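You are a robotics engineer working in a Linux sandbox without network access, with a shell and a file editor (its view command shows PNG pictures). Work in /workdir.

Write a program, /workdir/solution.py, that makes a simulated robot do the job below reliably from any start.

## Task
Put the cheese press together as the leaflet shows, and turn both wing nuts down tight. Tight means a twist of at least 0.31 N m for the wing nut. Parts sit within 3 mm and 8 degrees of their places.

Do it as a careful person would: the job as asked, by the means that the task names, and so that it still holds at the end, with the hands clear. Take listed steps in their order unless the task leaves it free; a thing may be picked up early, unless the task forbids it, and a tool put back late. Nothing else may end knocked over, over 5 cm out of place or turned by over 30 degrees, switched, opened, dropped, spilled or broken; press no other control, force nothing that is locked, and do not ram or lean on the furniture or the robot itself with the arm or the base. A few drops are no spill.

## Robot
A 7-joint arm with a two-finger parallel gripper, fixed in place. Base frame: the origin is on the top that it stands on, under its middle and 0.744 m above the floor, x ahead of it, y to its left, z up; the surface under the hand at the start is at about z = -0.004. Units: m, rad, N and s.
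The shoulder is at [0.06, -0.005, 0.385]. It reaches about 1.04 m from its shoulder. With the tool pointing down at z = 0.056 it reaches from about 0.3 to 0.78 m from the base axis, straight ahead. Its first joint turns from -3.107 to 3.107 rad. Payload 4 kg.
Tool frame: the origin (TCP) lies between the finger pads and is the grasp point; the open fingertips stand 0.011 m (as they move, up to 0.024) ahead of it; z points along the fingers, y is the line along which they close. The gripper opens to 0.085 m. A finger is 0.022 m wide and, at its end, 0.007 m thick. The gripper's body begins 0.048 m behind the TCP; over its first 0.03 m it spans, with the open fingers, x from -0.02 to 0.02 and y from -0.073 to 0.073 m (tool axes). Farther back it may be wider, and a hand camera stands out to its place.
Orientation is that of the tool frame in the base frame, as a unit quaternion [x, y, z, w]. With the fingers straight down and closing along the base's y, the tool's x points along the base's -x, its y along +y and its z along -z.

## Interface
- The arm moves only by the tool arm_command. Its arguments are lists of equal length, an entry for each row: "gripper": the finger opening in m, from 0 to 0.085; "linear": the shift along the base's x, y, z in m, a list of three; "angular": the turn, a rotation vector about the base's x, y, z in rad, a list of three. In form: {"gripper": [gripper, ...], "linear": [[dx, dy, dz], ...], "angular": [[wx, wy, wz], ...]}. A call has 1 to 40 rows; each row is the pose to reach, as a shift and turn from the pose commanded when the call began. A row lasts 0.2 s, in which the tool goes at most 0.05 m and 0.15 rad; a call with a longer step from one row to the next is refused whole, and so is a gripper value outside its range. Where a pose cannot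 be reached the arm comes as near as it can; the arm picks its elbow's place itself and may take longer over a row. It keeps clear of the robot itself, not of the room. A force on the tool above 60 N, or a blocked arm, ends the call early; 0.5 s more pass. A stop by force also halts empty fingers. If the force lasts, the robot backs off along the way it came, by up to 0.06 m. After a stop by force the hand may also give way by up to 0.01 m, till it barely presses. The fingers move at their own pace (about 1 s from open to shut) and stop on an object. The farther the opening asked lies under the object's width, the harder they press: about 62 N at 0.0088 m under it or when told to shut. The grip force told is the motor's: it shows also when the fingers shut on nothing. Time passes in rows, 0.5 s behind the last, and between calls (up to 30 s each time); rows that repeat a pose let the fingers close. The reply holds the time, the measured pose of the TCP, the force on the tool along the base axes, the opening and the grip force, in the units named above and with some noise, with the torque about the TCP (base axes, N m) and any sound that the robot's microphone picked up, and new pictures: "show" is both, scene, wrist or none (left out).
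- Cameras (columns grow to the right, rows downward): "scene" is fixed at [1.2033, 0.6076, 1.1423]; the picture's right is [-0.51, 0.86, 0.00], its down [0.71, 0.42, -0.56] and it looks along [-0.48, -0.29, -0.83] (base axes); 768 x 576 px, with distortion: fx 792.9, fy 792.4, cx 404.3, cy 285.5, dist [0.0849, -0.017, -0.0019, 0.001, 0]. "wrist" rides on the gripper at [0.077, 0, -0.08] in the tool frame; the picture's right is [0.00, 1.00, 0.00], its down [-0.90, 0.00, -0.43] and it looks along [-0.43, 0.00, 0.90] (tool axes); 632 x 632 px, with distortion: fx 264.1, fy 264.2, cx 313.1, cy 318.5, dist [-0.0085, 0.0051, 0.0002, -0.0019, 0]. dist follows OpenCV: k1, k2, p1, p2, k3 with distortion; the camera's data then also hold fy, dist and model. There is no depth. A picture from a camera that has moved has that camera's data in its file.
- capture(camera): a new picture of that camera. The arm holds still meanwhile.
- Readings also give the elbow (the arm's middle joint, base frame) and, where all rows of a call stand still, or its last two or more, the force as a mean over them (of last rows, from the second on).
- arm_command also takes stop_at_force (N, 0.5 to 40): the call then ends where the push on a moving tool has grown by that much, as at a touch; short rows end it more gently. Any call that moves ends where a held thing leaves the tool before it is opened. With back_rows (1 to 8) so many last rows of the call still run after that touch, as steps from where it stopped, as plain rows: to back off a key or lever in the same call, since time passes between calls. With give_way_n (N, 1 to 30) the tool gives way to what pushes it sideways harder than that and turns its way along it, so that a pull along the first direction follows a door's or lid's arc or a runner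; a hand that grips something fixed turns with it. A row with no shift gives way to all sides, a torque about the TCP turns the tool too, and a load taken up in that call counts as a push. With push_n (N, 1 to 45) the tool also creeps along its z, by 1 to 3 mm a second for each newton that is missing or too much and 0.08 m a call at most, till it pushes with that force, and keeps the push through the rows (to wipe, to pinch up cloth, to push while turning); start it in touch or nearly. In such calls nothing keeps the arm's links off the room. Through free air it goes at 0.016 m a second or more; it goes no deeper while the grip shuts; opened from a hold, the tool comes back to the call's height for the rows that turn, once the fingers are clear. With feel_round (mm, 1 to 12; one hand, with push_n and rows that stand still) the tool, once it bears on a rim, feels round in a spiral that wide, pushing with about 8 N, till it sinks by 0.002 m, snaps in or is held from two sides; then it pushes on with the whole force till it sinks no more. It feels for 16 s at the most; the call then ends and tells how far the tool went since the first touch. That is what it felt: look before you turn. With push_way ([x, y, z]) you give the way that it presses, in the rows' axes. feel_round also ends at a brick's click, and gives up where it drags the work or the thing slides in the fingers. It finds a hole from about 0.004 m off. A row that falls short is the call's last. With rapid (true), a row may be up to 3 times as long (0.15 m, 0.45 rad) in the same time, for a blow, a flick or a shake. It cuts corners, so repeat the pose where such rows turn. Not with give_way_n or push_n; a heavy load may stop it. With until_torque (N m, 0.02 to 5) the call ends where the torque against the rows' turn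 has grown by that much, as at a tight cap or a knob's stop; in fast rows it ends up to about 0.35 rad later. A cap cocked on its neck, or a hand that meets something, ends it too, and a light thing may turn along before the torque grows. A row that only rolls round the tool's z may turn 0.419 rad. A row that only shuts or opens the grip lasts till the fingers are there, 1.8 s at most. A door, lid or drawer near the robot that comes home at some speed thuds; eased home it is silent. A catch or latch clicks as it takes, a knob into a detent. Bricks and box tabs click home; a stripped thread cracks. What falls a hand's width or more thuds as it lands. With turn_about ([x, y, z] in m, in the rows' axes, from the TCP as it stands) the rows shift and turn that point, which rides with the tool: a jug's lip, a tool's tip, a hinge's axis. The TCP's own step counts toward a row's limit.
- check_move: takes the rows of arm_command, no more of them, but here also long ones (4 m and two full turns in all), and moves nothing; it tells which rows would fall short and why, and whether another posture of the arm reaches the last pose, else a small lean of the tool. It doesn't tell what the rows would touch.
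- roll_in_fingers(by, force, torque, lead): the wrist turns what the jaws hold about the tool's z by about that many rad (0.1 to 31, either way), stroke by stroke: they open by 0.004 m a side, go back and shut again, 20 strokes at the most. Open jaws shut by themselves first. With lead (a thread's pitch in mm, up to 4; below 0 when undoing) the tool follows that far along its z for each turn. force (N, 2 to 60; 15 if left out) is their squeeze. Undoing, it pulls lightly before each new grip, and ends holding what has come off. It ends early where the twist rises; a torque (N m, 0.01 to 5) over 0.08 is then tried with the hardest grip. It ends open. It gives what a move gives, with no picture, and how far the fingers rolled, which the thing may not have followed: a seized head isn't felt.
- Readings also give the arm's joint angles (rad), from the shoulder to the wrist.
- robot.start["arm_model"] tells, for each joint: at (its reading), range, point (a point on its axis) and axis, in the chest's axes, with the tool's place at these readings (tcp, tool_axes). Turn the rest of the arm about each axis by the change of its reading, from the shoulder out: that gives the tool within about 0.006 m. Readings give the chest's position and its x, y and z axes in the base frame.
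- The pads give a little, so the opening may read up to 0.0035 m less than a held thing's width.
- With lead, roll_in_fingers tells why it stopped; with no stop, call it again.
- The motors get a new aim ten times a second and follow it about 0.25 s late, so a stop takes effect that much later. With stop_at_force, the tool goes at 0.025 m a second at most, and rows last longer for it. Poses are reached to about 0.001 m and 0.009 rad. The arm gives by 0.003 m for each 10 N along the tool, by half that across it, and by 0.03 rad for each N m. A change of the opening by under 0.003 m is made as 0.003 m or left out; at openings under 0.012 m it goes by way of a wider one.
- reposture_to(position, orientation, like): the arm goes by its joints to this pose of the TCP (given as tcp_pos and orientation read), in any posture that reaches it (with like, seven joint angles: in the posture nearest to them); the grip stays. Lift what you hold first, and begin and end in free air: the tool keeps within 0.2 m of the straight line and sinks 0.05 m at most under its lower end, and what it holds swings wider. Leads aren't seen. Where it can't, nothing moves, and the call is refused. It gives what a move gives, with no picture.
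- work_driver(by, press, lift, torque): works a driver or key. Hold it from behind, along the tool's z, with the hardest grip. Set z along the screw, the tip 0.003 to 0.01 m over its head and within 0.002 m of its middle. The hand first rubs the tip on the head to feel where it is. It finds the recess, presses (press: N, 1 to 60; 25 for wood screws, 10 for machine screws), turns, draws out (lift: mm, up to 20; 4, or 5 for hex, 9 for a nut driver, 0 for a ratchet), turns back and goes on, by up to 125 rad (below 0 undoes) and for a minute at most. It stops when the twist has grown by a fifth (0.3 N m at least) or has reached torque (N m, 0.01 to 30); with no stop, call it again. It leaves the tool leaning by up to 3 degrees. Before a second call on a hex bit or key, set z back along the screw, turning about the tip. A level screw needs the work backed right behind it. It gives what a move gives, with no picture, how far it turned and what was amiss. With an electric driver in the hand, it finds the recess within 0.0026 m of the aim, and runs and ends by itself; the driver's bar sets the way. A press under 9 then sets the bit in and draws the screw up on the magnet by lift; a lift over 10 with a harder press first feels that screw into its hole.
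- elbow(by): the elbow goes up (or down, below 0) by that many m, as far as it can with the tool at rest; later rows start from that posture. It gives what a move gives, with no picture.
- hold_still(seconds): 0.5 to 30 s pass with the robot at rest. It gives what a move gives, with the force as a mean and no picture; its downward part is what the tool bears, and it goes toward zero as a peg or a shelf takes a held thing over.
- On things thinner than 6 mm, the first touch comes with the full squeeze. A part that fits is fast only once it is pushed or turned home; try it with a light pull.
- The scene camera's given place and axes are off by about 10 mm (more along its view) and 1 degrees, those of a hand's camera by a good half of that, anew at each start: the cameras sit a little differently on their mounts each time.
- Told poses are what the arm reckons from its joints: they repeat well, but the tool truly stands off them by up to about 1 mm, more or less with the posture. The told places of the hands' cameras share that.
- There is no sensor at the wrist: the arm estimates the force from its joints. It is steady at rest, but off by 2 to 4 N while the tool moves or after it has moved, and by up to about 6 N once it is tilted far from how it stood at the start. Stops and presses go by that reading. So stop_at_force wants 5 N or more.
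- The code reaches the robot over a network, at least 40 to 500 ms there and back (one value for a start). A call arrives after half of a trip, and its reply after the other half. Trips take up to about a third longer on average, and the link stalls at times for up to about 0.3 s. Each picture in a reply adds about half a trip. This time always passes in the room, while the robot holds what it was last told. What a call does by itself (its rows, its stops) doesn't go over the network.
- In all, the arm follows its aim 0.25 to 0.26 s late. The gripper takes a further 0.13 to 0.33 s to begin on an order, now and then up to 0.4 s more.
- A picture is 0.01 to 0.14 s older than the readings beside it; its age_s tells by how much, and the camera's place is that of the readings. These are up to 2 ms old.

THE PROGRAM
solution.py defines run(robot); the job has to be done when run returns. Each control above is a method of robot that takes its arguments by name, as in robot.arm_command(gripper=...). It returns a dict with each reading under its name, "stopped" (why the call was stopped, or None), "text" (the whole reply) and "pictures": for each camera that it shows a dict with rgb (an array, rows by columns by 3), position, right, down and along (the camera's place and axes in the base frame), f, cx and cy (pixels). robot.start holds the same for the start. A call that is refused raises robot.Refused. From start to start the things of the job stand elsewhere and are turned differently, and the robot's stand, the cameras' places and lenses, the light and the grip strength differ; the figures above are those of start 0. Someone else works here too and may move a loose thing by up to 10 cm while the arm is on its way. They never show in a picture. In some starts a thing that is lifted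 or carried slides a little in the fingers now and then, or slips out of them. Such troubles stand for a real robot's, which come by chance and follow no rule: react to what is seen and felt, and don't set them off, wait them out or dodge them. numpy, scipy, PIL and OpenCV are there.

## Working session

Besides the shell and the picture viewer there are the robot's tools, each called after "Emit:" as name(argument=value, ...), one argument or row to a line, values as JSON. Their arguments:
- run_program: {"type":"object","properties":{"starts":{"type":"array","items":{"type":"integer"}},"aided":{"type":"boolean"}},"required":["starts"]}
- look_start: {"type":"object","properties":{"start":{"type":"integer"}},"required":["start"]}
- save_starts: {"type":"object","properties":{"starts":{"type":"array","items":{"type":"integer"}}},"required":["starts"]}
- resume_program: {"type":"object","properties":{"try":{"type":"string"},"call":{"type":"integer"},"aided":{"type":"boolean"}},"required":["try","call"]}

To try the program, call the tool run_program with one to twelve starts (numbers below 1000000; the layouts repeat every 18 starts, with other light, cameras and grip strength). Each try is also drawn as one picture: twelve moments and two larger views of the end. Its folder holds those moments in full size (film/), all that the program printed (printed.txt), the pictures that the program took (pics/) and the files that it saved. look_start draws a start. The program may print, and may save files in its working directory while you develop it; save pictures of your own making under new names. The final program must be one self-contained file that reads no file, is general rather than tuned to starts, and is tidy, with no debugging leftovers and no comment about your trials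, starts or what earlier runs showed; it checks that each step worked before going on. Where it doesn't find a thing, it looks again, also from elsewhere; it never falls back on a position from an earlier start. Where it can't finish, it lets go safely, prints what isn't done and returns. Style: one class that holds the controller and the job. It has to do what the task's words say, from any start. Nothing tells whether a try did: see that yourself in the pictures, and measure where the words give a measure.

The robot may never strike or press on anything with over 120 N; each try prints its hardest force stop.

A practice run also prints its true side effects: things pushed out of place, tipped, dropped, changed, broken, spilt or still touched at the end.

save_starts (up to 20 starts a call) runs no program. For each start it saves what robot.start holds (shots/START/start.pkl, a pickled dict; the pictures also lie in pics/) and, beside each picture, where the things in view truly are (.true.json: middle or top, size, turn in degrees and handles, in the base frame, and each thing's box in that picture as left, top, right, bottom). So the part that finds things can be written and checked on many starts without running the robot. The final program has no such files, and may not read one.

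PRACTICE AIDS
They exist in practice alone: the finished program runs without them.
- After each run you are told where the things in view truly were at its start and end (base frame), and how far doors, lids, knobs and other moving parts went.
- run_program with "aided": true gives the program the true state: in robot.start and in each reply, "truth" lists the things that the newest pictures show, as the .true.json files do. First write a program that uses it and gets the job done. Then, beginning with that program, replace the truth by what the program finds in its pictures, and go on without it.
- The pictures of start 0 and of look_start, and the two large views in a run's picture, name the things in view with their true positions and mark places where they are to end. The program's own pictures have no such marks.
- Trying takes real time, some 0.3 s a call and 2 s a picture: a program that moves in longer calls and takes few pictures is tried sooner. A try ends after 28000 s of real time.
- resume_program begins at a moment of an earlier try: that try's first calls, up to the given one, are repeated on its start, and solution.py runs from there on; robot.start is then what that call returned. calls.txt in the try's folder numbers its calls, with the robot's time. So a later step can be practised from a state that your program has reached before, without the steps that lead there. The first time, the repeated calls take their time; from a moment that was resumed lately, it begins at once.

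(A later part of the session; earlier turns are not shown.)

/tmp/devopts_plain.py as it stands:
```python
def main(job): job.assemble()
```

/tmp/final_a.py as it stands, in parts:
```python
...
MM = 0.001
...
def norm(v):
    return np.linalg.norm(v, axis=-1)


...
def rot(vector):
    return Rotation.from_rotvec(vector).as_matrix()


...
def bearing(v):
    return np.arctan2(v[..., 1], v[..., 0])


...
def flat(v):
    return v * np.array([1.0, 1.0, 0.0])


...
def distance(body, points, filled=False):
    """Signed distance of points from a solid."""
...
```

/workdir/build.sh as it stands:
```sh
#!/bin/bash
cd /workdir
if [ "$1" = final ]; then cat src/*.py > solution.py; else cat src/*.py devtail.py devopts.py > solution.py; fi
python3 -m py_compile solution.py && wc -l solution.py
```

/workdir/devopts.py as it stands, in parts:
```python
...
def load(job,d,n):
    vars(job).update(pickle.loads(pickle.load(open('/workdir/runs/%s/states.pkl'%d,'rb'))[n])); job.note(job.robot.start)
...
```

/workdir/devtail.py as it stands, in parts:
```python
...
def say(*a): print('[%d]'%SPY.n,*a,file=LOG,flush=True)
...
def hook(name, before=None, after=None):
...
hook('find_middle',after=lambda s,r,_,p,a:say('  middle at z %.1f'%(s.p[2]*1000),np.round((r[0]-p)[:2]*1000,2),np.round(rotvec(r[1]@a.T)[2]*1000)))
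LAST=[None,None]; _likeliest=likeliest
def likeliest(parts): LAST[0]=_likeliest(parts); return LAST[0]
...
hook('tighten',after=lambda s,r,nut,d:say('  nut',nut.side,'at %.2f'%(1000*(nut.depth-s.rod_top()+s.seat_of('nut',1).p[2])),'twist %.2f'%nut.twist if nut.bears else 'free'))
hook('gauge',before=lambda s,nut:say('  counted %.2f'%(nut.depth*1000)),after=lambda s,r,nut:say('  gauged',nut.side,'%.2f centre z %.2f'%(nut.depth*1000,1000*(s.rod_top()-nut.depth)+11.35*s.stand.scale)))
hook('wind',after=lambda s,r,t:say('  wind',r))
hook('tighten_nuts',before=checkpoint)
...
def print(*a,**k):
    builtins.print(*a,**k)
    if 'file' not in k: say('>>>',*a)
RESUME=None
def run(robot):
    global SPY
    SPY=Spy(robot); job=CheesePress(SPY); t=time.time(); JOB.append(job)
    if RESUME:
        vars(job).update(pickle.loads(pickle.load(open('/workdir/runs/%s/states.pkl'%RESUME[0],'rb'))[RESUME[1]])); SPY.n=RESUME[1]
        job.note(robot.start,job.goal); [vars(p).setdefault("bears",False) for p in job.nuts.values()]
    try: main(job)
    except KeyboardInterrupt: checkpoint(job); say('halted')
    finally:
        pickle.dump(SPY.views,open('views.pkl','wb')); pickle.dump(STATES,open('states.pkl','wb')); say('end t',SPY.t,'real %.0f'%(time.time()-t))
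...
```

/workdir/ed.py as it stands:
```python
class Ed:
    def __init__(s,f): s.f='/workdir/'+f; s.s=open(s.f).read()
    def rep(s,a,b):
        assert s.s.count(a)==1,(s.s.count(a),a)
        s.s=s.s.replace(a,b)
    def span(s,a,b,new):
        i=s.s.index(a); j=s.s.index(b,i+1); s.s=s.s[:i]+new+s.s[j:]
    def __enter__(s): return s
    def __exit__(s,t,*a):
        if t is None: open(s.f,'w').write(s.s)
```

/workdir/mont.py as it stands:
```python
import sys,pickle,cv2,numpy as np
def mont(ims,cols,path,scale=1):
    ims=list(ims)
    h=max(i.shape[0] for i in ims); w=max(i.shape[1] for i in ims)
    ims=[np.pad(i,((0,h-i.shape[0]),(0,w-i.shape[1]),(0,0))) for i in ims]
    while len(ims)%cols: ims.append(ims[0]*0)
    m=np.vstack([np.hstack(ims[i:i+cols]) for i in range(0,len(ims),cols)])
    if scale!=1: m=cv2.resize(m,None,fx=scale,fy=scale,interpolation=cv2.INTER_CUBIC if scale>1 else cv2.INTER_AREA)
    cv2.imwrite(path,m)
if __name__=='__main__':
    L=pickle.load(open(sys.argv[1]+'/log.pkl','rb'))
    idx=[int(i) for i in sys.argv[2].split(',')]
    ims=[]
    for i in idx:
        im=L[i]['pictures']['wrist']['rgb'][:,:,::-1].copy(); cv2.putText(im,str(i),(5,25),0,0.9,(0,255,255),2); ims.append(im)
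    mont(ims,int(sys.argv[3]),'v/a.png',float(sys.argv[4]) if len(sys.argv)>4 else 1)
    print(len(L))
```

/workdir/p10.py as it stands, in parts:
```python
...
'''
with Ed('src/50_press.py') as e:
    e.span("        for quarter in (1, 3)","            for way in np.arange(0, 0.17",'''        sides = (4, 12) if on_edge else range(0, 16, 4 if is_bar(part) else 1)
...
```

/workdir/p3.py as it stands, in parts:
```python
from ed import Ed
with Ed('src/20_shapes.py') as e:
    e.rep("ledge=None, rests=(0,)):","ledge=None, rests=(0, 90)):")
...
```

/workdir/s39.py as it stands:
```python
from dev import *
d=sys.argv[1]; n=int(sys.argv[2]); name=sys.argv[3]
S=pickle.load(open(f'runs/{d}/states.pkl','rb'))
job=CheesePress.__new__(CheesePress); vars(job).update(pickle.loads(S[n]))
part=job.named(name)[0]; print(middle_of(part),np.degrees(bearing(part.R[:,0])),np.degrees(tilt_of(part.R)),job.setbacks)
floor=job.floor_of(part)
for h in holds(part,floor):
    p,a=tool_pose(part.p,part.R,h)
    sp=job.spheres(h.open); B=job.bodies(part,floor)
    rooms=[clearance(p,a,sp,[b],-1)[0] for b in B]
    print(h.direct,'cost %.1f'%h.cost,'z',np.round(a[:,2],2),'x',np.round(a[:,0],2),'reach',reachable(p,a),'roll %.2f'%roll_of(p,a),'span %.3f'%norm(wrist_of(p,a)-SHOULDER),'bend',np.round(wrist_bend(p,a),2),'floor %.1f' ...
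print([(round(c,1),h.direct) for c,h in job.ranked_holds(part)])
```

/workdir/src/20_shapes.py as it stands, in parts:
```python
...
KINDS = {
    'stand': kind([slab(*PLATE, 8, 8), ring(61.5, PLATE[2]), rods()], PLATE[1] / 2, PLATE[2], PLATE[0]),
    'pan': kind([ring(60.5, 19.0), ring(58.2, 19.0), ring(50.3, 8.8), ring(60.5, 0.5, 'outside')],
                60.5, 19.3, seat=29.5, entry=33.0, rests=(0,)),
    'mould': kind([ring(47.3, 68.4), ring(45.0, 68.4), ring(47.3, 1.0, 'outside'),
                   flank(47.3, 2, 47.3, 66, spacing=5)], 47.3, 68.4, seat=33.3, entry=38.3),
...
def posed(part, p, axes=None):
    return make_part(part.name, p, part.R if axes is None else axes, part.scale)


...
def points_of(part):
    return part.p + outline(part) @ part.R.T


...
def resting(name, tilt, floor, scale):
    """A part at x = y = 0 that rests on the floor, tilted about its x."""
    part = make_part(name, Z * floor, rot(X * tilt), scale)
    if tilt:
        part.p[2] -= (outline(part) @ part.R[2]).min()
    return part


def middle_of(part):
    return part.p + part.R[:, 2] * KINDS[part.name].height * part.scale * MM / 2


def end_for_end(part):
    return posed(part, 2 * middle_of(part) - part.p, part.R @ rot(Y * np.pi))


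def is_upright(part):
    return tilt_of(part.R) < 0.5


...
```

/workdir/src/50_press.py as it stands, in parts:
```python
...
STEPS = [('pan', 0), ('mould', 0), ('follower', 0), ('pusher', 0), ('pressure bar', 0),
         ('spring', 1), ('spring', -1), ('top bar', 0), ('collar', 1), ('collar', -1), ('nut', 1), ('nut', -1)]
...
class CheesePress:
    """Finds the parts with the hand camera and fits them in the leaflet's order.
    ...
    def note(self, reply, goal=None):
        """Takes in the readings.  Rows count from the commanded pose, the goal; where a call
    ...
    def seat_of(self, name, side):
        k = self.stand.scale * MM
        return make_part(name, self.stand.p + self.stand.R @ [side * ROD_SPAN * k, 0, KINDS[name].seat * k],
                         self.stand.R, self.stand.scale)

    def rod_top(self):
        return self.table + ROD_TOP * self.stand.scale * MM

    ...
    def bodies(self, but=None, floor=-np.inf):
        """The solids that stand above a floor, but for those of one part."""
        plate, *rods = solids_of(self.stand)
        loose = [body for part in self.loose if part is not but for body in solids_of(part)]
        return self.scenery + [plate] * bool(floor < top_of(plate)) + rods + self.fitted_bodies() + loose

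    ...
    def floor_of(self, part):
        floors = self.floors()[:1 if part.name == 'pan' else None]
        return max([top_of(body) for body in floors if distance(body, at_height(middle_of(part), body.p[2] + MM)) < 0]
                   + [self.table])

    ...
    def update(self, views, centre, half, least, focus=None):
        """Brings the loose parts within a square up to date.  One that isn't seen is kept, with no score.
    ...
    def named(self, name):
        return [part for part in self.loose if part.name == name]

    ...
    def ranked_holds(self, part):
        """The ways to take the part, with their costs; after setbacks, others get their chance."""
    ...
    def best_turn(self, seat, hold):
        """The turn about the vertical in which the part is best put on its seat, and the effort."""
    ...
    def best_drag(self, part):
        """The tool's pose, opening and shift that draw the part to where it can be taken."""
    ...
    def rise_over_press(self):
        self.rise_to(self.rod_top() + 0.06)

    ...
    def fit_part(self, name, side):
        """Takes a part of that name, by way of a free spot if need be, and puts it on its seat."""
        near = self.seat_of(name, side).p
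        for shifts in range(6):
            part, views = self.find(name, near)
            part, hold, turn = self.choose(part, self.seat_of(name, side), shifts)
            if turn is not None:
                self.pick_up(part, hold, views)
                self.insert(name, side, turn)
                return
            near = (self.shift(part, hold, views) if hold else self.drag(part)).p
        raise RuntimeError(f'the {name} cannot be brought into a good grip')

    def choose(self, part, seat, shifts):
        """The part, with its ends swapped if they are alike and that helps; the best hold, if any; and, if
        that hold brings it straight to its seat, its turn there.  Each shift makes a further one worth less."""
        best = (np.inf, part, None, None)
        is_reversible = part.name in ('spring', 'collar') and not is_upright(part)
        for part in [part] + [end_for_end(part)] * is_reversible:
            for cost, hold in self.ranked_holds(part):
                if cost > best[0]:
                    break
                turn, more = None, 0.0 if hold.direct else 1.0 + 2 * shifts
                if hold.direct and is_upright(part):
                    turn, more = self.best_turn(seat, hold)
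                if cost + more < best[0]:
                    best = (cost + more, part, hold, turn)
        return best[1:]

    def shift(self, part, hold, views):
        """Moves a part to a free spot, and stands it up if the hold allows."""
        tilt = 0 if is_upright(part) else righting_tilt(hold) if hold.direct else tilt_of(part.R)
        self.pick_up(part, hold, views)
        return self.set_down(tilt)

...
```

```bash
cd /workdir && cat > /tmp/e2.py <<'EOF'
from ed import Ed
with Ed('src/20_shapes.py') as e:
    e.span("def end_for_end","def is_upright","")
with Ed('src/50_press.py') as e:
    e.rep("""            part, hold, turn = self.choose(part, self.seat_of(name, side), shifts)
""","""            if name in ('spring', 'collar') and not is_upright(part):
                self.choose_top(part)
            hold, turn = self.choose(part, self.seat_of(name, side), shifts)
""")
    e.span("    def choose(","    def shift",'''    def choose_top(self, part):
        """Of a lying part whose ends are alike, the one that is easier to raise counts as its top."""
        poses, costs = [(part.p, part.R), (2 * middle_of(part) - part.p, rot(Z * np.pi) @ part.R)], []
        for part.p, part.R in poses:
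            costs.append(min([cost for cost, hold in self.ranked_holds(part) if hold.direct] + [np.inf]))
        part.p, part.R = poses[np.argmin(costs)]

    def choose(self, part, seat, shifts):
        """The best hold, if any, and, if that one brings the part straight to its seat, its turn there.
        The more often the part has been shifted, the less a further shift is worth."""
        best = (np.inf, None, None)
        for cost, hold in self.ranked_holds(part):
            if cost > best[0]:
                break
            turn, more = None, 0.0 if hold.direct else 1.0 + 2 * shifts
            if hold.direct and is_upright(part):
                turn, more = self.best_turn(seat, hold)
            if cost + more < best[0]:
                best = (cost + more, hold, turn)
        return best[1:]

''')
with Ed('devtail.py') as e:
    e.span("hook('gauge'","hook('wind'","""hook('gauge',after=lambda s,r,nut:say('  gauged',nut.side,'counted %.2f'%(nut.depth*1000),'by table %.2f centre z %.2f'%((s.rod_top()-r)*1000,1000*r+11.35*s.stand.scale)))
hook('withstands_pull',before=lambda s:LAST.__setitem__(2,s.p[2]),after=lambda s,r:say('  pull',r,'z %.1f'%(LAST[2]*1000),'q',np.round(s.joints,2)))
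hook('centre_elbow',before=lambda s:say('  ELBOW',s.joints,s.p),after=lambda s,r:say('  ELBOW',r,s.joints,s.p))
""")
    e.rep("LAST=[None,None]","LAST=[None,None,None]")
    e.rep("""vars(job).update(pickle.loads(pickle.load(open('/workdir/runs/%s/states.pkl'%RESUME[0]""","""vars(job).update(pickle.loads(pickle.load(open('/workdir/runs/%s/states.pkl'%RESUME[0]""")
EOF
PYTHONPATH=. python3 /tmp/e2.py && cat dev.py | head -20 && python3 s39.py 057_start128 532 nut | tail -16 | cut -c1-200
cat > s41.py <<'EOF'
from dev import *
S=pickle.load(open('runs/057_start131/states.pkl','rb'))
for n in (288,331,371):
    n=min(k for k in S if k>=n)
    job=CheesePress.__new__(CheesePress); vars(job).update(pickle.loads(S[n]))
    part=job.named('spring')[0]; print(n,middle_of(part),np.degrees(bearing(part.R[:,0])))
    job.choose_top(part); print(middle_of(part),np.degrees(bearing(part.R[:,0])),[(round(c,1),h.direct) for c,h in job.ranked_holds(part)][:6])
    h,t=job.choose(part,job.seat_of('spring',-1),0); print(h.direct)
EOF
python3 s41.py
```

```text
import glob,pickle,time,sys,json
for _f in sorted(glob.glob('/workdir/src/*.py')): exec(compile(open(_f).read(),_f,'exec'))
from mont import mont
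np.set_printoptions(precision=4,suppress=True,linewidth=170)
NAMES={'cheese press stand':'stand','whey pan':'pan','cheese mould':'mould','follower disc':'follower','pusher block':'pusher','pressure bar':'pressure bar','top bar':'top bar','coil spring':'spring','thrust collar':'collar','wing nut':'nut','cheese press leaflet':'leaflet'}
def view_of(r,mount):
    return make_view(r['pictures']['wrist'],(np.array(r['tcp_pos']),Rotation.from_quat(r['orientation']).as_matrix()),r['width'],mount)
def calib(vs):
    pairs=matched_rays(vs); m=solve_mount(pairs)
    for v in vs: remount(v,m)
    return m,pairs
def overlay(v,part,half=None,k=None,edges=None):
    P,T=visible_edges(part,v.p); uv=project(v,P); ok=sample(v.free,uv[None])[0]>0
    c=(uv.min(0)+uv.max(0))/2; half=half or int(min(316,np.ptp(uv,axis=0).max()*0.6+6)); k=k or 160/half
    M=np.array([[k,0,k*(half-c[0])],[0,k,k*(half-c[1])]])
    im=cv2.warpAffine(v.rgb[:,:,::-1],M,(int(2*half*k),)*2,flags=cv2.INTER_CUBIC)
    for u,o in zip(uv@M[:,:2].T+M[:,2],ok): cv2.circle(im,tuple(np.round(u*8).astype(int)),9,(0,255,0) if o else (255,0,255),-1,cv2.LINE_AA,3)
    cv2.putText(im,'%s %.2f'%(part.name,part.score),(4,16),0,0.55,(0,255,255),2)
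    return im
def truth_of(L):
True cost 0.7 z [-0.57 -0.71 -0.42] x [ 0.26  0.33 -0.91] reach False roll 0.33 span 0.701 bend [-0.42  0.86 -0.29] floor -42.0 room 1.9 4 strain 0.1
False cost 4.0 z [ 0.  0. -1.] x [-0.78  0.62  0.  ] reach True roll 2.15 span 0.401 bend [ 0.96  0.27 -0.  ] floor 41.4 room -27.8 14 strain 0.2
False cost 4.5 z [-0.2   0.16 -0.97] x [-0.75  0.6   0.26] reach True roll 2.31 span 0.453 bend [0.82 0.53 0.19] floor 40.7 room -27.4 14 strain 0.3
False cost 4.5 z [ 0.2  -0.16 -0.97] x [-0.75  0.6  -0.26] reach True roll 1.95 span 0.362 bend [ 0.97  0.05 -0.24] floor 40.7 room -49.1 14 strain 0.8
False cost 5.0 z [-0.39  0.31 -0.87] x [-0.68  0.54  0.5 ] reach True roll 2.42 span 0.510 bend [0.59 0.73 0.33] floor 36.7 room -8.2 14 strain 0.5
False cost 5.0 z [ 0.39 -0.31 -0.87] x [-0.68  0.54 -0.5 ] reach True roll 1.74 span 0.345 bend [ 0.87 -0.07 -0.49] floor 36.7 room -37.5 14 strain 2.5
False cost 5.6 z [-0.55  0.44 -0.71] x [-0.55  0.44  0.71] reach True roll 2.50 span 0.569 bend [0.3  0.85 0.42] floor 29.6 room -2.3 5 strain 0.9
False cost 5.6 z [ 0.55 -0.44 -0.71] x [-0.55  0.44 -0.71] reach True roll 1.54 span 0.353 bend [ 0.71 -0.06 -0.71] floor 6.3 room -29.9 11 strain 3.1
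False cost 4.0 z [ 0.  0. -1.] x [ 0.78 -0.62 -0.  ] reach True roll -0.99 span 0.401 bend [ 0.96  0.27 -0.  ] floor 41.4 room -11.8 14 strain 0.0
False cost 4.5 z [ 0.2  -0.16 -0.97] x [ 0.75 -0.6   0.26] reach True roll -1.19 span 0.362 bend [ 0.97  0.05 -0.24] floor 40.7 room -49.1 14 strain 0.7
False cost 4.5 z [-0.2   0.16 -0.97] x [ 0.75 -0.6  -0.26] reach True roll -0.84 span 0.453 bend [0.82 0.53 0.19] floor 40.7 room -4.3 5 strain 0.0
False cost 5.0 z [ 0.39 -0.31 -0.87] x [ 0.68 -0.54  0.5 ] reach True roll -1.40 span 0.345 bend [ 0.87 -0.07 -0.49] floor 36.7 room -37.5 14 strain 2.4
False cost 5.0 z [-0.39  0.31 -0.87] x [ 0.68 -0.54 -0.5 ] reach True roll -0.72 span 0.510 bend [0.59 0.73 0.33] floor 36.7 room -3.6 5 strain 0.0
False cost 5.6 z [ 0.55 -0.44 -0.71] x [ 0.55 -0.44  0.71] reach True roll -1.60 span 0.353 bend [ 0.71 -0.06 -0.71] floor 29.6 room -30.2 14 strain 3.1
False cost 5.6 z [-0.55  0.44 -0.71] x [ 0.55 -0.44 -0.71] reach True roll -0.64 span 0.569 bend [0.3  0.85 0.42] floor 6.3 room -2.3 5 strain 0.1
[]
288 [0.5639 0.0194 0.0056] 86.05697494048329
[0.5639 0.0194 0.0056] 86.05697494048329 [(np.float64(3.3), np.False_), (np.float64(3.9), np.False_), (np.float64(4.8), np.False_), (np.float64(7.4), False), (np.float64(7.5), False), (np.float64(7.5), False)]
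False
331 [ 0.6439 -0.0334  0.0056] 22.982756453359084
[ 0.6439 -0.0334  0.0056] -157.01724354664094 [(np.float64(0.8), np.True_), (np.float64(0.9), np.True_), (np.float64(1.2), np.True_), (np.float64(2.8), np.False_), (np.float64(2.9), np.False_), (np.float64(3.3), np.False_)]
True
371 [ 0.6436 -0.0588  0.0056] 22.666426950747685
[ 0.6436 -0.0588  0.0056] -157.33357304925232 [(np.float64(0.8), np.True_), (np.float64(0.9), np.True_), (np.float64(1.1), np.True_), (np.float64(2.8), np.False_), (np.float64(2.9), np.False_), (np.float64(3.3), np.False_)]
True
```

```bash
cd /workdir && cat > devopts.py <<'EOF'
def tr(job,tag,name='wing nut'):
    T=job.robot.capture(camera='wrist')['truth']
    st=[o for o in T if 'stand' in o['name']]
    print(tag,[(o['centre'],o['foot_top_z'],o['yaw'],o['tilt']) for o in T if o['name']==name]+[(o['centre'],o['yaw']) for o in st])
def load(job,d,n):
    vars(job).update(pickle.loads(pickle.load(open('/workdir/runs/%s/states.pkl'%d,'rb'))[n])); job.note(job.robot.start)
def main(job):
    load(job,'057_start124',514)
    tr(job,'before')
    job.rise_over_press()
    print(job.p,job.joints,job.elbow)
    tr(job,'after')
EOF
./build.sh
```

```text
2010 solution.py
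```

Emit:
resume_program(
  try="057_start124",
  call=527,
  aided=true,
)

```text
start 124: the program ran to its end; ended at 1308 s after 8 calls; force stops 0; side effects: none; picture: runs/060_start124/film.png
truly, at the start (base frame, m): cheese press stand middle [0.305, 0.261, 0.09], turned -137.0 degrees; whey pan middle [0.42, 0.431, 0.001], turned -137.0 degrees; cheese mould middle [0.507, 0.338, 0.025], turned 47.0 degrees; follower disc middle [0.589, 0.425, 0.016], turned -137.0 degrees; pusher block middle [0.471, 0.536, 0.033], turned -135.0 degrees; pressure bar middle [0.743, 0.408, 0.0], turned -58.0 degrees; top bar middle [0.604, 0.304, -0.004], turned -139.0 degrees; coil spring middle [0.542, 0.496, 0.01], turned 170.0 degrees; thrust collar middle [0.522, 0.575, -0.005], turned 79.0 degrees; coil spring middle [0.645, 0.395, 0.01], turned -47.0 degrees; thrust collar middle [0.42, 0.431, -0.001], turned 133.0 degrees; wing nut middle [0.609, 0.361, 0.002], turned 43.0 degrees; wing nut middle [0.617, 0.518, -0.002], turned 25.0 degrees
truly, at the end (base frame, m): cheese press stand middle [0.305, 0.261, 0.09], turned -137.0 degrees; whey pan middle [0.305, 0.26, 0.029], turned -155.0 degrees; cheese mould middle [0.306, 0.26, 0.057], turned 74.0 degrees; follower disc middle [0.306, 0.261, 0.052], turned -34.0 degrees; pusher block middle [0.306, 0.261, 0.077], turned -106.0 degrees; pressure bar middle [0.306, 0.261, 0.117], turned 43.0 degrees; top bar middle [0.306, 0.261, 0.167], turned -137.0 degrees; coil spring middle [0.37, 0.321, 0.144], turned 167.0 degrees; thrust collar middle [0.24, 0.201, 0.176], turned 17.0 degrees; coil spring middle [0.241, 0.201, 0.144], turned -62.0 degrees; thrust collar middle [0.37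, 0.32, 0.176], turned 140.0 degrees; wing nut middle [0.37, 0.321, 0.194], turned -111.0 degrees; wing nut middle [0.241, 0.2, 0.193], turned 60.0 degrees; cheese press leaflet middle [0.52, 0.042, 0.115], turned -137.0 degrees
before [([0.37, 0.321, 0.194], [0.183, 0.205], -111.0, 0), ([0.241, 0.2, 0.193], [0.182, 0.204], 60.0, 0), ([0.305, 0.261, 0.09], -137.0)]
[0.2401 0.2006 0.2496] [1.026, 0.157, 0.22, 2.29, -0.056, 0.696, -1.306] [0.1001, 0.0549, 0.8001]
after [([0.37, 0.321, 0.194], [0.183, 0.205], -111.0, 0), ([0.241, 0.2, 0.193], [0.182, 0.204], 60.0, 0), ([0.305, 0.261, 0.09], -137.0)]
```

```bash
cd /workdir && cut -c1-250 runs/060_start124/dev_calls.txt; cat > s42.py <<'EOF'
from dev import *
from multiprocessing import Pool
name=sys.argv[1]; N=int(sys.argv[2])
dirs=sorted(glob.glob('runs/0[45][367]_start1[0-3]*/states.pkl'))
def states(f):
    S=pickle.load(open(f,'rb'))
    for n in sorted(S):
        s=pickle.loads(S[n])
        if [x for x in STEPS if x not in s['fitted']][:1]==[(name,1)]: return s
def one(i):
    rng=np.random.default_rng(i); s=states(dirs[i%len(dirs)])
    if s is None: return None
    job=CheesePress.__new__(CheesePress); vars(job).update(s); job.setbacks=0
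    k=job.stand.scale*MM; floor=job.table+33*k
    while True:
        tilt=rng.choice(KINDS[name].rests[1:] if name!='collar' else [0]); r=resting(name,tilt,floor,job.stand.scale); T=rot(Z*rng.uniform(0,7))
        loc=np.array([rng.uniform(-112,112),rng.uniform(-66,66),0])
        part=posed(r,r.p,T@r.R); part.p=part.p+flat(job.stand.p+job.stand.R@loc*k-middle_of(part))
        if norm(loc)>62 and min(distance(b,points_of(part),True).min() for b in job.bodies(floor=floor+1e-6))>0.0005: break
    job.loose.append(part); floor=job.floor_of(part)
    if job.ranked_holds(part): return 'hold',loc,0
    job.loose.pop()
    try: job.best_drag(part); return 'drag',loc,0
    except RuntimeError: return 'none',loc,(dirs[i%len(dirs)][5:17],np.round(middle_of(part),3),np.round(job.stand.p,3),round(np.degrees(tilt)))
R=[r for r in Pool(4).map(one,range(N)) if r]
print({k:sum(r[0]==k for r in R) for k in ('hold','drag','none')})
for r in R:
    if r[0]=='none': print(np.round(r[1][:2]),r[2])
EOF
nproc; time python3 s42.py nut 120 | head -50
```

```text
2 arm_command 2 {} t 1301.8 [0.2401, 0.2008, 0.2085] F [1.2, 0.0, 0.1] T [-0.17, 0.07, 0.06] w 0.0538 0.1 q [ 1.58  0.36  0.95  2.37 -0.52  0.62 -0.76] yaw -538  {'out of reach, approached as far as the arm can': "row 1 (row 1: the arm would meet the
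3 reposture_to 0 {'position': [0.2401, 0.2008, 0.2085], 'orientation': [0.9639744550154086, -0.2659929512801854, -0.0009999735010533287, 0.0], 'like': [1.578, 0.365, 0.5459999999999999, 2.37, -0.525, 0.618, -0.761]} t 1303.1 [0.2404, 0.2006, 0.2086] 
4 reposture_to 0 {'position': [0.2401, 0.2008, 0.2085], 'orientation': [0.9639744550154086, -0.2659929512801854, -0.0009999735010533287, 0.0], 'like': [1.431, 0.318, 0.344, 2.367, -0.401, 0.576, -0.909]} t 1304.4 [0.2402, 0.201, 0.2084] F [-0.3, 1.4,
5 reposture_to 0 {'position': [0.2401, 0.2008, 0.2085], 'orientation': [0.9639744550154086, -0.2659929512801854, -0.0009999735010533287, 0.0], 'like': [1.297, 0.291, 0.16699999999999993, 2.363, -0.304, 0.55, -1.026]} t 1305.6 [0.2402, 0.2009, 0.2083]
6 reposture_to 0 {'position': [0.2401, 0.2008, 0.2085], 'orientation': [0.9639744550154086, -0.2659929512801854, -0.0009999735010533287, 0.0], 'like': [1.143, 0.276, -0.02300000000000002, 2.358, -0.201, 0.534, -1.145]} t 1306.8 [0.2402, 0.2009, 0.208
7 arm_command 3 {} t 1308.0 [0.2401, 0.2006, 0.2496] F [1.2, 1.5, -1.2] T [-0.38, 0.08, -0.04] w 0.0538 0.1 q [ 1.03  0.16  0.22  2.29 -0.06  0.7  -1.31] yaw -538  
2
{'hold': 64, 'drag': 11, 'none': 21}
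[ 70. -54.] ('043_start110', array([0.442, 0.128, 0.037]), array([ 0.358,  0.108, -0.002]), 119)
[-79.  29.] ('057_start128', array([0.286, 0.067, 0.037]), array([ 0.357,  0.108, -0.002]), 119)
[-91. -20.] ('057_start129', array([0.298, 0.055, 0.034]), array([ 0.392,  0.076, -0.007]), 119)
[72. 28.] ('043_start113', array([0.343, 0.006, 0.035]), array([ 0.415,  0.027, -0.005]), 97)
[ 82. -23.] ('057_start124', array([0.378, 0.3  , 0.033]), array([ 0.304,  0.261, -0.008]), 97)
[-80. -23.] ('057_start130', array([0.263, 0.14 , 0.038]), array([ 0.313,  0.209, -0.004]), 97)
[-82. -26.] ('043_start109', array([0.311, 0.052, 0.038]), array([ 0.397,  0.079, -0.004]), 119)
[-109.   36.] ('057_start124', array([0.202, 0.214, 0.033]), array([ 0.304,  0.261, -0.008]), 97)
[105. -13.] ('057_start127', array([0.507, 0.066, 0.037]), array([ 0.397,  0.08 , -0.005]), 119)
[89. 27.] ('057_start128', array([0.393, 0.192, 0.038]), array([ 0.357,  0.108, -0.002]), 97)
[-80. -43.] ('057_start129', array([0.31 , 0.032, 0.035]), array([ 0.392,  0.076, -0.007]), 97)
[-81. -26.] ('043_start109', array([0.313, 0.052, 0.038]), array([ 0.397,  0.079, -0.004]), 97)
[-78.  53.] ('057_start130', array([0.217, 0.201, 0.038]), array([ 0.313,  0.209, -0.004]), 97)
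[-77.  45.] ('043_start112', array([0.222, 0.195, 0.038]), array([ 0.313,  0.208, -0.003]), 119)
[92. 15.] ('043_start113', array([0.324, 0.021, 0.035]), array([ 0.415,  0.027, -0.005]), 97)
[-99.  62.] ('057_start130', array([0.194, 0.195, 0.038]), array([ 0.313,  0.209, -0.004]), 119)
[-96. -28.] ('043_start111', array([0.293, 0.048, 0.035]), array([ 0.392,  0.077, -0.008]), 97)
[ 73. -27.] ('043_start115', array([ 0.519, -0.098,  0.038]), array([ 0.557, -0.169, -0.005]), 97)
[-81. -23.] ('057_start124', array([0.262, 0.19 , 0.032]), array([ 0.304,  0.261, -0.008]), 119)
[-86.  17.] ('043_start109', array([0.307, 0.096, 0.038]), array([ 0.397,  0.079, -0.004]), 119)
[-104.   23.] ('043_start112', array([0.216, 0.16 , 0.038]), array([ 0.313,  0.208, -0.003]), 119)
real	0m5.322s
user	0m9.796s
sys	0m0.088s
```

```bash
cd /workdir && cp /tmp/devopts_plain.py devopts.py && ./build.sh && awk 'length>120{print FILENAME": "FNR}' src/*.py; python3 -m pyflakes solution.py 2>/dev/null | head
```

```text
1999 solution.py
```

Emit:
run_program(
  starts=[132,133,134,135],
)

```text
start 132: the program ran to its end; ended at 2244 s after 973 calls; force stops 0; side effects: none; picture: runs/061_start132/film.png
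truly, at the start (base frame, m): cheese press stand middle [0.405, 0.217, 0.092], turned -177.0 degrees; whey pan middle [0.602, 0.274, 0.0], turned -177.0 degrees; cheese mould middle [0.608, 0.134, 0.025], turned 3.0 degrees; follower disc middle [0.727, 0.159, 0.016], turned -177.0 degrees; pusher block middle [0.714, 0.309, 0.033], turned -61.0 degrees; pressure bar middle [0.844, 0.227, -0.001], turned 79.0 degrees; top bar middle [0.785, 0.049, -0.005], turned 10.0 degrees; coil spring middle [0.697, 0.23, 0.01], turned -74.0 degrees; thrust collar middle [0.75, 0.241, -0.005], turned 108.0 degrees; coil spring middle [0.481, 0.111, 0.01], turned 163.0 degrees; thrust collar middle [0.602, 0.274, -0.001], turned 93.0 degrees; wing nut middle [0.7, 0.098, 0.002], turned 3.0 degrees; wing nut middle [0.373, 0.052, -0.002], turned -19.0 degrees
truly, at the end (base frame, m): cheese press stand middle [0.405, 0.219, 0.092], turned -177.0 degrees; whey pan middle [0.405, 0.219, 0.03], turned -175.0 degrees; cheese mould middle [0.405, 0.219, 0.058], turned 20.0 degrees; follower disc middle [0.406, 0.219, 0.053], turned -175.0 degrees; pusher block middle [0.405, 0.219, 0.079], turned -58.0 degrees; pressure bar middle [0.405, 0.219, 0.12], turned 3.0 degrees; top bar middle [0.406, 0.218, 0.172], turned 2.0 degrees; coil spring middle [0.314, 0.214, 0.148], turned -43.0 degrees; thrust collar middle [0.314, 0.214, 0.181], turned 91.0 degrees; coil spring middle [0.496, 0.222, 0.148], turned -109.0 degrees; thrust collar middle [0.496, 0.222, 0.181], turned 71.0 degrees; wing nut middle [0.314, 0.215, 0.197], turned 48.0 degrees; wing nut middle [0.496, 0.223, 0.197], turned 17.0 degrees; cheese press leaflet middle [0.437, -0.085, 0.114], turned -177.0 degrees
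Setback: the fingers missed the collar.
The press is put together, and both wing nuts are tight.

start 133: the program ran to its end; ended at 1888 s after 784 calls; force stops 0; side effects: none; picture: runs/061_start133/film.png
truly, at the start (base frame, m): cheese press stand middle [0.557, -0.17, 0.1], turned -42.0 degrees; whey pan middle [0.378, -0.07, 0.004], turned -42.0 degrees; cheese mould middle [0.47, 0.031, 0.03], turned 142.0 degrees; follower disc middle [0.368, 0.099, 0.021], turned -42.0 degrees; pusher block middle [0.294, 0.025, 0.039], turned 36.0 degrees; pressure bar middle [0.298, 0.199, 0.003], turned -139.0 degrees; top bar middle [0.509, 0.296, -0.001], turned -38.0 degrees; coil spring middle [0.223, 0.07, 0.014], turned 65.0 degrees; thrust collar middle [0.258, -0.029, -0.001], turned 15.0 degrees; coil spring middle [0.583, 0.058, 0.014], turned 103.0 degrees; thrust collar middle [0.378, -0.07, 0.003], turned -132.0 degrees; wing nut middle [0.406, 0.165, 0.006], turned 142.0 degrees; wing nut middle [0.712, -0.107, 0.002], turned -142.0 degrees; cheese press leaflet middle [0.772, 0.075, 0.117], turned -42.0 degrees
truly, at the end (base frame, m): cheese press stand middle [0.558, -0.17, 0.1], turned -42.0 degrees; whey pan middle [0.558, -0.17, 0.035], turned -53.0 degrees; cheese mould middle [0.558, -0.169, 0.064], turned 115.0 degrees; follower disc middle [0.557, -0.169, 0.059], turned -53.0 degrees; pusher block middle [0.557, -0.169, 0.086], turned 39.0 degrees; pressure bar middle [0.558, -0.169, 0.129], turned 138.0 degrees; top bar middle [0.559, -0.169, 0.182], turned 138.0 degrees; coil spring middle [0.628, -0.232, 0.157], turned -50.0 degrees; thrust collar middle [0.628, -0.232, 0.192], turned -27.0 degrees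; coil spring middle [0.487, -0.106, 0.158], turned 106.0 degrees; thrust collar middle [0.487, -0.106, 0.192], turned -161.0 degrees; wing nut middle [0.628, -0.233, 0.208], turned 121.0 degrees; wing nut middle [0.488, -0.107, 0.208], turned -4.0 degrees; cheese press leaflet middle [0.772, 0.075, 0.117], turned -42.0 degrees
The press is put together, and both wing nuts are tight.

start 134: the program ran to its end; ended at 2648 s after 1070 calls; force stops 0; side effects: none; picture: runs/061_start134/film.png
truly, at the start (base frame, m): cheese press stand middle [0.382, 0.117, 0.098], turned -175.0 degrees; whey pan middle [0.577, 0.178, 0.006], turned -175.0 degrees; cheese mould middle [0.582, 0.049, 0.031], turned 6.0 degrees; follower disc middle [0.707, 0.069, 0.022], turned -175.0 degrees; pusher block middle [0.468, -0.026, 0.039], turned 8.0 degrees; pressure bar middle [0.803, 0.119, 0.006], turned 98.0 degrees; top bar middle [0.768, -0.035, 0.002], turned 11.0 degrees; coil spring middle [0.763, 0.114, 0.016], turned 95.0 degrees; thrust collar middle [0.74, 0.175, 0.001], turned 99.0 degrees; coil spring middle [0.747, 0.012, 0.016], turned -85.0 degrees; thrust collar middle [0.577, 0.178, 0.005], turned 95.0 degrees; wing nut middle [0.728, 0.242, 0.004], turned -109.0 degrees; wing nut middle [0.688, 0.163, 0.004], turned 29.0 degrees; cheese press leaflet middle [0.384, -0.186, 0.125], turned -180.0 degrees
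truly, at the end (base frame, m): cheese press stand middle [0.4, 0.14, 0.098], turned 163.0 degrees; whey pan middle [0.4, 0.141, 0.036], turned 154.0 degrees; cheese mould middle [0.4, 0.141, 0.064], turned 5.0 degrees; follower disc middle [0.4, 0.141, 0.059], turned -131.0 degrees; pusher block middle [0.4, 0.141, 0.084], turned 37.0 degrees; pressure bar middle [0.399, 0.14, 0.126], turned 164.0 degrees; top bar middle [0.4, 0.14, 0.177], turned -17.0 degrees; coil spring middle [0.487, 0.115, 0.154], turned 78.0 degrees; thrust collar middle [0.312, 0.167, 0.187], turned 24.0 degrees; coil spring middle [0.312, 0.167, 0.154], turned -11.0 degrees; thrust collar middle [0.487, 0.115, 0.186], turned 69.0 degrees; wing nut middle [0.313, 0.166, 0.202], turned 36.0 degrees; wing nut middle [0.487, 0.114, 0.202], turned -39.0 degrees; cheese press leaflet middle [0.384, -0.186, 0.125], turned -180.0 degrees
Setback: the collar slipped out of the fingers.
Setback: the stand is not in sight.
The press is put together, and both wing nuts are tight.

start 135: the program ran to its end; ended at 2202 s after 859 calls; force stops 0; side effects: none; picture: runs/061_start135/film.png
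truly, at the start (base frame, m): cheese press stand middle [0.351, 0.082, 0.1], turned -139.0 degrees; whey pan middle [0.472, 0.254, 0.004], turned 132.0 degrees; cheese mould middle [0.56, 0.152, 0.03], turned 39.0 degrees; follower disc middle [0.664, 0.235, 0.02], turned 132.0 degrees; pusher block middle [0.56, 0.306, 0.038], turned -138.0 degrees; pressure bar middle [0.68, 0.35, 0.003], turned 134.0 degrees; top bar middle [0.796, 0.212, -0.001], turned 40.0 degrees; coil spring middle [0.581, 0.382, 0.014], turned -74.0 degrees; thrust collar middle [0.608, 0.341, -0.001], turned 134.0 degrees; coil spring middle [0.537, 0.367, 0.014], turned 57.0 degrees; thrust collar middle [0.472, 0.254, 0.003], turned 132.0 degrees; wing nut middle [0.474, 0.0, 0.002], turned -134.0 degrees; wing nut middle [0.595, 0.273, 0.006], turned -136.0 degrees
truly, at the end (base frame, m): cheese press stand middle [0.351, 0.083, 0.1], turned -140.0 degrees; whey pan middle [0.352, 0.083, 0.035], turned -7.0 degrees; cheese mould middle [0.351, 0.083, 0.064], turned 34.0 degrees; follower disc middle [0.351, 0.083, 0.058], turned 111.0 degrees; pusher block middle [0.351, 0.083, 0.085], turned 141.0 degrees; pressure bar middle [0.351, 0.083, 0.129], turned -140.0 degrees; top bar middle [0.351, 0.083, 0.182], turned 40.0 degrees; coil spring middle [0.279, 0.022, 0.157], turned -170.0 degrees; thrust collar middle [0.278, 0.021, 0.192], turned 99.0 degrees; coil spring middle [0.423, 0.145, 0.158], turned 62.0 degrees; thrust collar middle [0.423, 0.144, 0.192], turned 97.0 degrees; wing nut middle [0.423, 0.144, 0.208], turned 130.0 degrees; wing nut middle [0.279, 0.022, 0.208], turned -176.0 degrees; cheese press leaflet middle [0.554, -0.14, 0.126], turned -138.0 degrees
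Setback: the follower is no longer where it was.
The press is put together, and both wing nuts are tight.
```

```bash
cd /workdir; for s in 132 133 134 135; do echo "== $s"; awk '/===== \(.nut., 1\)/{f=1} f' runs/061_start$s/log.txt | grep -v "straddle\|found\|pick\|held\|set down\|gap" | cut -c1-150 | sed -e 's/ q \[.*//' | tr '\n' '|' | sed -e 's/\] */]/g' | fold -w 220; echo; done
```

```text
== 132
[385]===== ('nut', 1) t 948.1|[448]aim [495.3 221.7 215.4]stand [404.8 217.7]2.51 deg sc 0.73|[451]aim [495.4 221.7 215.4]stand [404.8 217.7]2.47 deg sc 0.74|[456]pull True z 220.4|[460]seated True sc 0.61 [-0.2 -0.   3.
7]|[460]===== ('nut', -1) t 1148.4|[479]aim [314.8 213.8 215.4]stand [405.1 217.8]2.52 deg sc 0.67|[482]aim [314.7 213.7 215.4]stand [405.1 217.6]2.49 deg sc 0.67|[487]pull True z 221.4|[491]seated True sc 0.63 [-1.2  0.
7  3.7]|[501]gauged -1 counted 1.97 by table 3.38 centre z 203.01|[512]gauged 1 counted 1.96 by table 3.08 centre z 203.31|[522]middle at z 191.5 [-0.05 -0.08]1.0|[544]nut -1 at -2.15 free|[563]stroke True depth 3.52 w 0
.0445|[575]stroke False depth 3.71 w 0.018|[595]nut 1 at -1.40 free|[610]nut -1 at -0.65 free|[619]stroke True depth 5.09 w 0.0445|[631]stroke False depth 5.28 w 0.0175|[650]stroke True depth 6.26 w 0.0445|[662]stroke Fa
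lse depth 6.45 w 0.0175|[663]nut 1 at 0.19 free|[678]nut -1 at 0.85 free|[698]nut 1 at 1.60 free|[712]stroke True depth 8.45 w 0.0445|[724]stroke True depth 8.52 w 0.0185|[743]wind False|[763]stroke True depth 8.63 w 0.0
18|[782]wind False|[802]stroke True depth 8.71 w 0.0185|[814]wind True|[823]nut -1 at 2.44 twist 1.06|[832]stroke True depth 7.99 w 0.0445|[844]stroke False depth 8.18 w 0.018|[853]stroke True depth 8.29 w 0.0445|[865]st
roke False depth 8.47 w 0.018|[874]stroke True depth 8.56 w 0.0445|[886]stroke True depth 8.59 w 0.018|[895]wind True|[904]nut 1 at 2.33 twist 0.48|[916]stroke True depth 8.73 w 0.0185|[927]wind True|[936]nut -1 at 2.47 
twist 0.88|[948]stroke True depth 8.61 w 0.0175|[963]wind True|[972]nut 1 at 2.35 twist 0.67|[973]>>> The press is put together, and both wing nuts are tight.|[973]end t 2243.8 real 3366|
== 133
[319]===== ('nut', 1) t 799.9|[380]aim [ 487.5 -107.   225.3]stand [ 557.8 -169.8]138.21 deg sc 0.52|[383]aim [ 487.5 -106.9  225.3]stand [ 557.8 -169.7]138.22 deg sc 0.51|[388]pull True z 229.7|[391]seated True sc 0.57 
[-0.4  1.   2.6]|[391]===== ('nut', -1) t 997.9|[408]aim [ 628.8 -231.9  225.5]stand [ 558.4 -169.4]138.36 deg sc 0.52|[413]aim [ 628.8 -232.   225.5]stand [ 558.6 -169.3]138.21 deg sc 0.55|[418]pull True z 230.0|[421]se
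ated True sc 0.51 [-0.3  0.3  2.7]|[432]gauged -1 counted 1.98 by table 1.84 centre z 215.20|[443]gauged 1 counted 2.01 by table 2.14 centre z 214.90|[453]middle at z 201.2 [-0.7 -0.1]-6.0|[480]nut -1 at -2.15 free|[510]
nut 1 at -1.40 free|[530]nut -1 at -0.65 free|[550]nut 1 at 0.10 free|[570]nut -1 at 0.85 free|[590]nut 1 at 1.60 free|[609]stroke True depth 8.61 w 0.0459|[622]stroke True depth 8.64 w 0.0189|[640]wind True|[649]nut -1 
at 2.12 twist 0.75|[658]stroke True depth 8.72 w 0.0459|[671]stroke True depth 8.76 w 0.0192|[690]wind True|[699]nut 1 at 2.24 twist 0.72|[711]stroke True depth 8.64 w 0.0195|[734]wind False|[743]nut -1 at 2.13 twist 0.5
4|[755]stroke True depth 8.79 w 0.0192|[774]wind True|[783]nut 1 at 2.27 twist 0.54|[784]>>> The press is put together, and both wing nuts are tight.|[784]end t 1887.5 real 2806|
== 134
[371]===== ('nut', 1) t 923.8|[437]aim [471.3 124.4 221. ]stand [380.9 117.1]4.59 deg sc 0.49|[440]aim [471.6 124.5 221. ]stand [381.2 117.1]4.70 deg sc 0.50|[447]pull True z 225.1|[450]seated True sc 0.57 [-0.6  1.   1.
2]|[450]===== ('nut', -1) t 1135.2|[517]aim [291.2 109.2 221. ]stand [381.5 117. ]4.93 deg sc 0.55|[520]aim [291.2 109.2 221. ]stand [381.5 117. ]4.92 deg sc 0.55|[526]pull True z 225.0|[529]seated True sc 0.60 [-0.9  1.
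   1.3]|[540]gauged -1 counted 1.98 by table 3.07 centre z 208.33|[552]gauged 1 counted 2.01 by table 2.87 centre z 208.53|[562]middle at z 196.9 [ 0.27 -0.2 ]-1.0|[584]nut -1 at -2.15 free|[609]nut 1 at -1.48 free|[624]
nut -1 at -0.65 free|[627]>>> Setback: the stand is not in sight.|[627]RECOVER t 1629.2|[644]SURVEY []|[654]gauged -1 counted 5.61 by table 6.77 centre z 204.63|[666]gauged 1 counted 4.78 by table 5.67 centre z 205.73|[6
74]stroke False depth 5.20 w 0.018|[682]stroke False depth 4.72 w 0.018|[690]stroke False depth 4.25 w 0.018|[698]stroke False depth 3.77 w 0.0176|[706]stroke False depth 3.29 w 0.018|[715]stroke False depth 4.10 w 0.018
4|[723]stroke False depth 3.63 w 0.018|[731]stroke False depth 3.15 w 0.0184|[742]middle at z 197.5 [0.13 0.74]0.0|[759]nut -1 at -2.15 free|[779]nut 1 at -1.40 free|[799]nut -1 at -0.65 free|[819]nut 1 at 0.10 free|[839
]nut -1 at 0.85 free|[859]nut 1 at 1.60 free|[880]nut -1 at 2.35 free|[894]stroke True depth 8.52 w 0.044|[906]stroke True depth 8.55 w 0.0184|[935]wind True|[944]nut 1 at 2.29 twist 0.63|[953]stroke True depth 8.67 w 0.
044|[965]stroke True depth 8.68 w 0.0184|[990]wind True|[999]nut -1 at 2.43 twist 0.72|[1010]stroke True depth 8.70 w 0.018|[1020]wind True|[1029]nut -1 at 2.45 twist 0.51|[1041]stroke True depth 8.57 w 0.0184|[1060]wind
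 False|[1069]nut 1 at 2.31 twist 0.73|[1070]>>> The press is put together, and both wing nuts are tight.|[1070]end t 2647.4 real 3864|
== 135
[345]===== ('nut', 1) t 911.8|[407]aim [424.  143.6 224.9]stand [352.1  81.9]40.83 deg sc 0.63|[412]aim [424.3 143.9 224.9]stand [352.4  82.3]40.80 deg sc 0.67|[419]pull True z 233.1|[422]seated True sc 0.56 [-0.7  0.9  
4.6]|[422]===== ('nut', -1) t 1130.1|[441]aim [281.3  20.7 225. ]stand [352.5  82.4]40.85 deg sc 0.58|[444]aim [281.4  20.6 225. ]stand [352.6  82.3]40.88 deg sc 0.54|[451]pull True z 231.5|[454]seated True sc 0.57 [-1.1
 -0.2  5.8]|[465]gauged -1 counted 1.96 by table 0.77 centre z 215.51|[476]gauged 1 counted 2.02 by table 0.37 centre z 215.91|[486]middle at z 199.9 [0.22 0.61]-0.0|[513]nut -1 at -2.15 free|[543]nut 1 at -1.40 free|[56
3]nut -1 at -0.65 free|[583]nut 1 at 0.10 free|[603]nut -1 at 0.85 free|[623]nut 1 at 1.60 free|[643]nut -1 at 2.35 free|[657]stroke True depth 8.94 w 0.0461|[669]stroke False depth 9.12 w 0.0187|[678]stroke True depth 9
.39 w 0.0461|[690]stroke True depth 9.42 w 0.0187|[698]wind True|[707]nut 1 at 2.91 twist 0.47|[721]stroke True depth 9.63 w 0.0425|[733]stroke True depth 9.66 w 0.0187|[742]wind True|[762]stroke True depth 9.69 w 0.0192
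|[780]wind True|[789]nut -1 at 3.18 twist 0.93|[800]stroke True depth 9.72 w 0.0197|[813]wind True|[822]nut -1 at 3.20 twist 0.86|[834]stroke True depth 9.45 w 0.0192|[849]wind True|[858]nut 1 at 2.94 twist 0.83|[859]>>>
 The press is put together, and both wing nuts are tight.|[859]end t 2201.9 real 3265|
```

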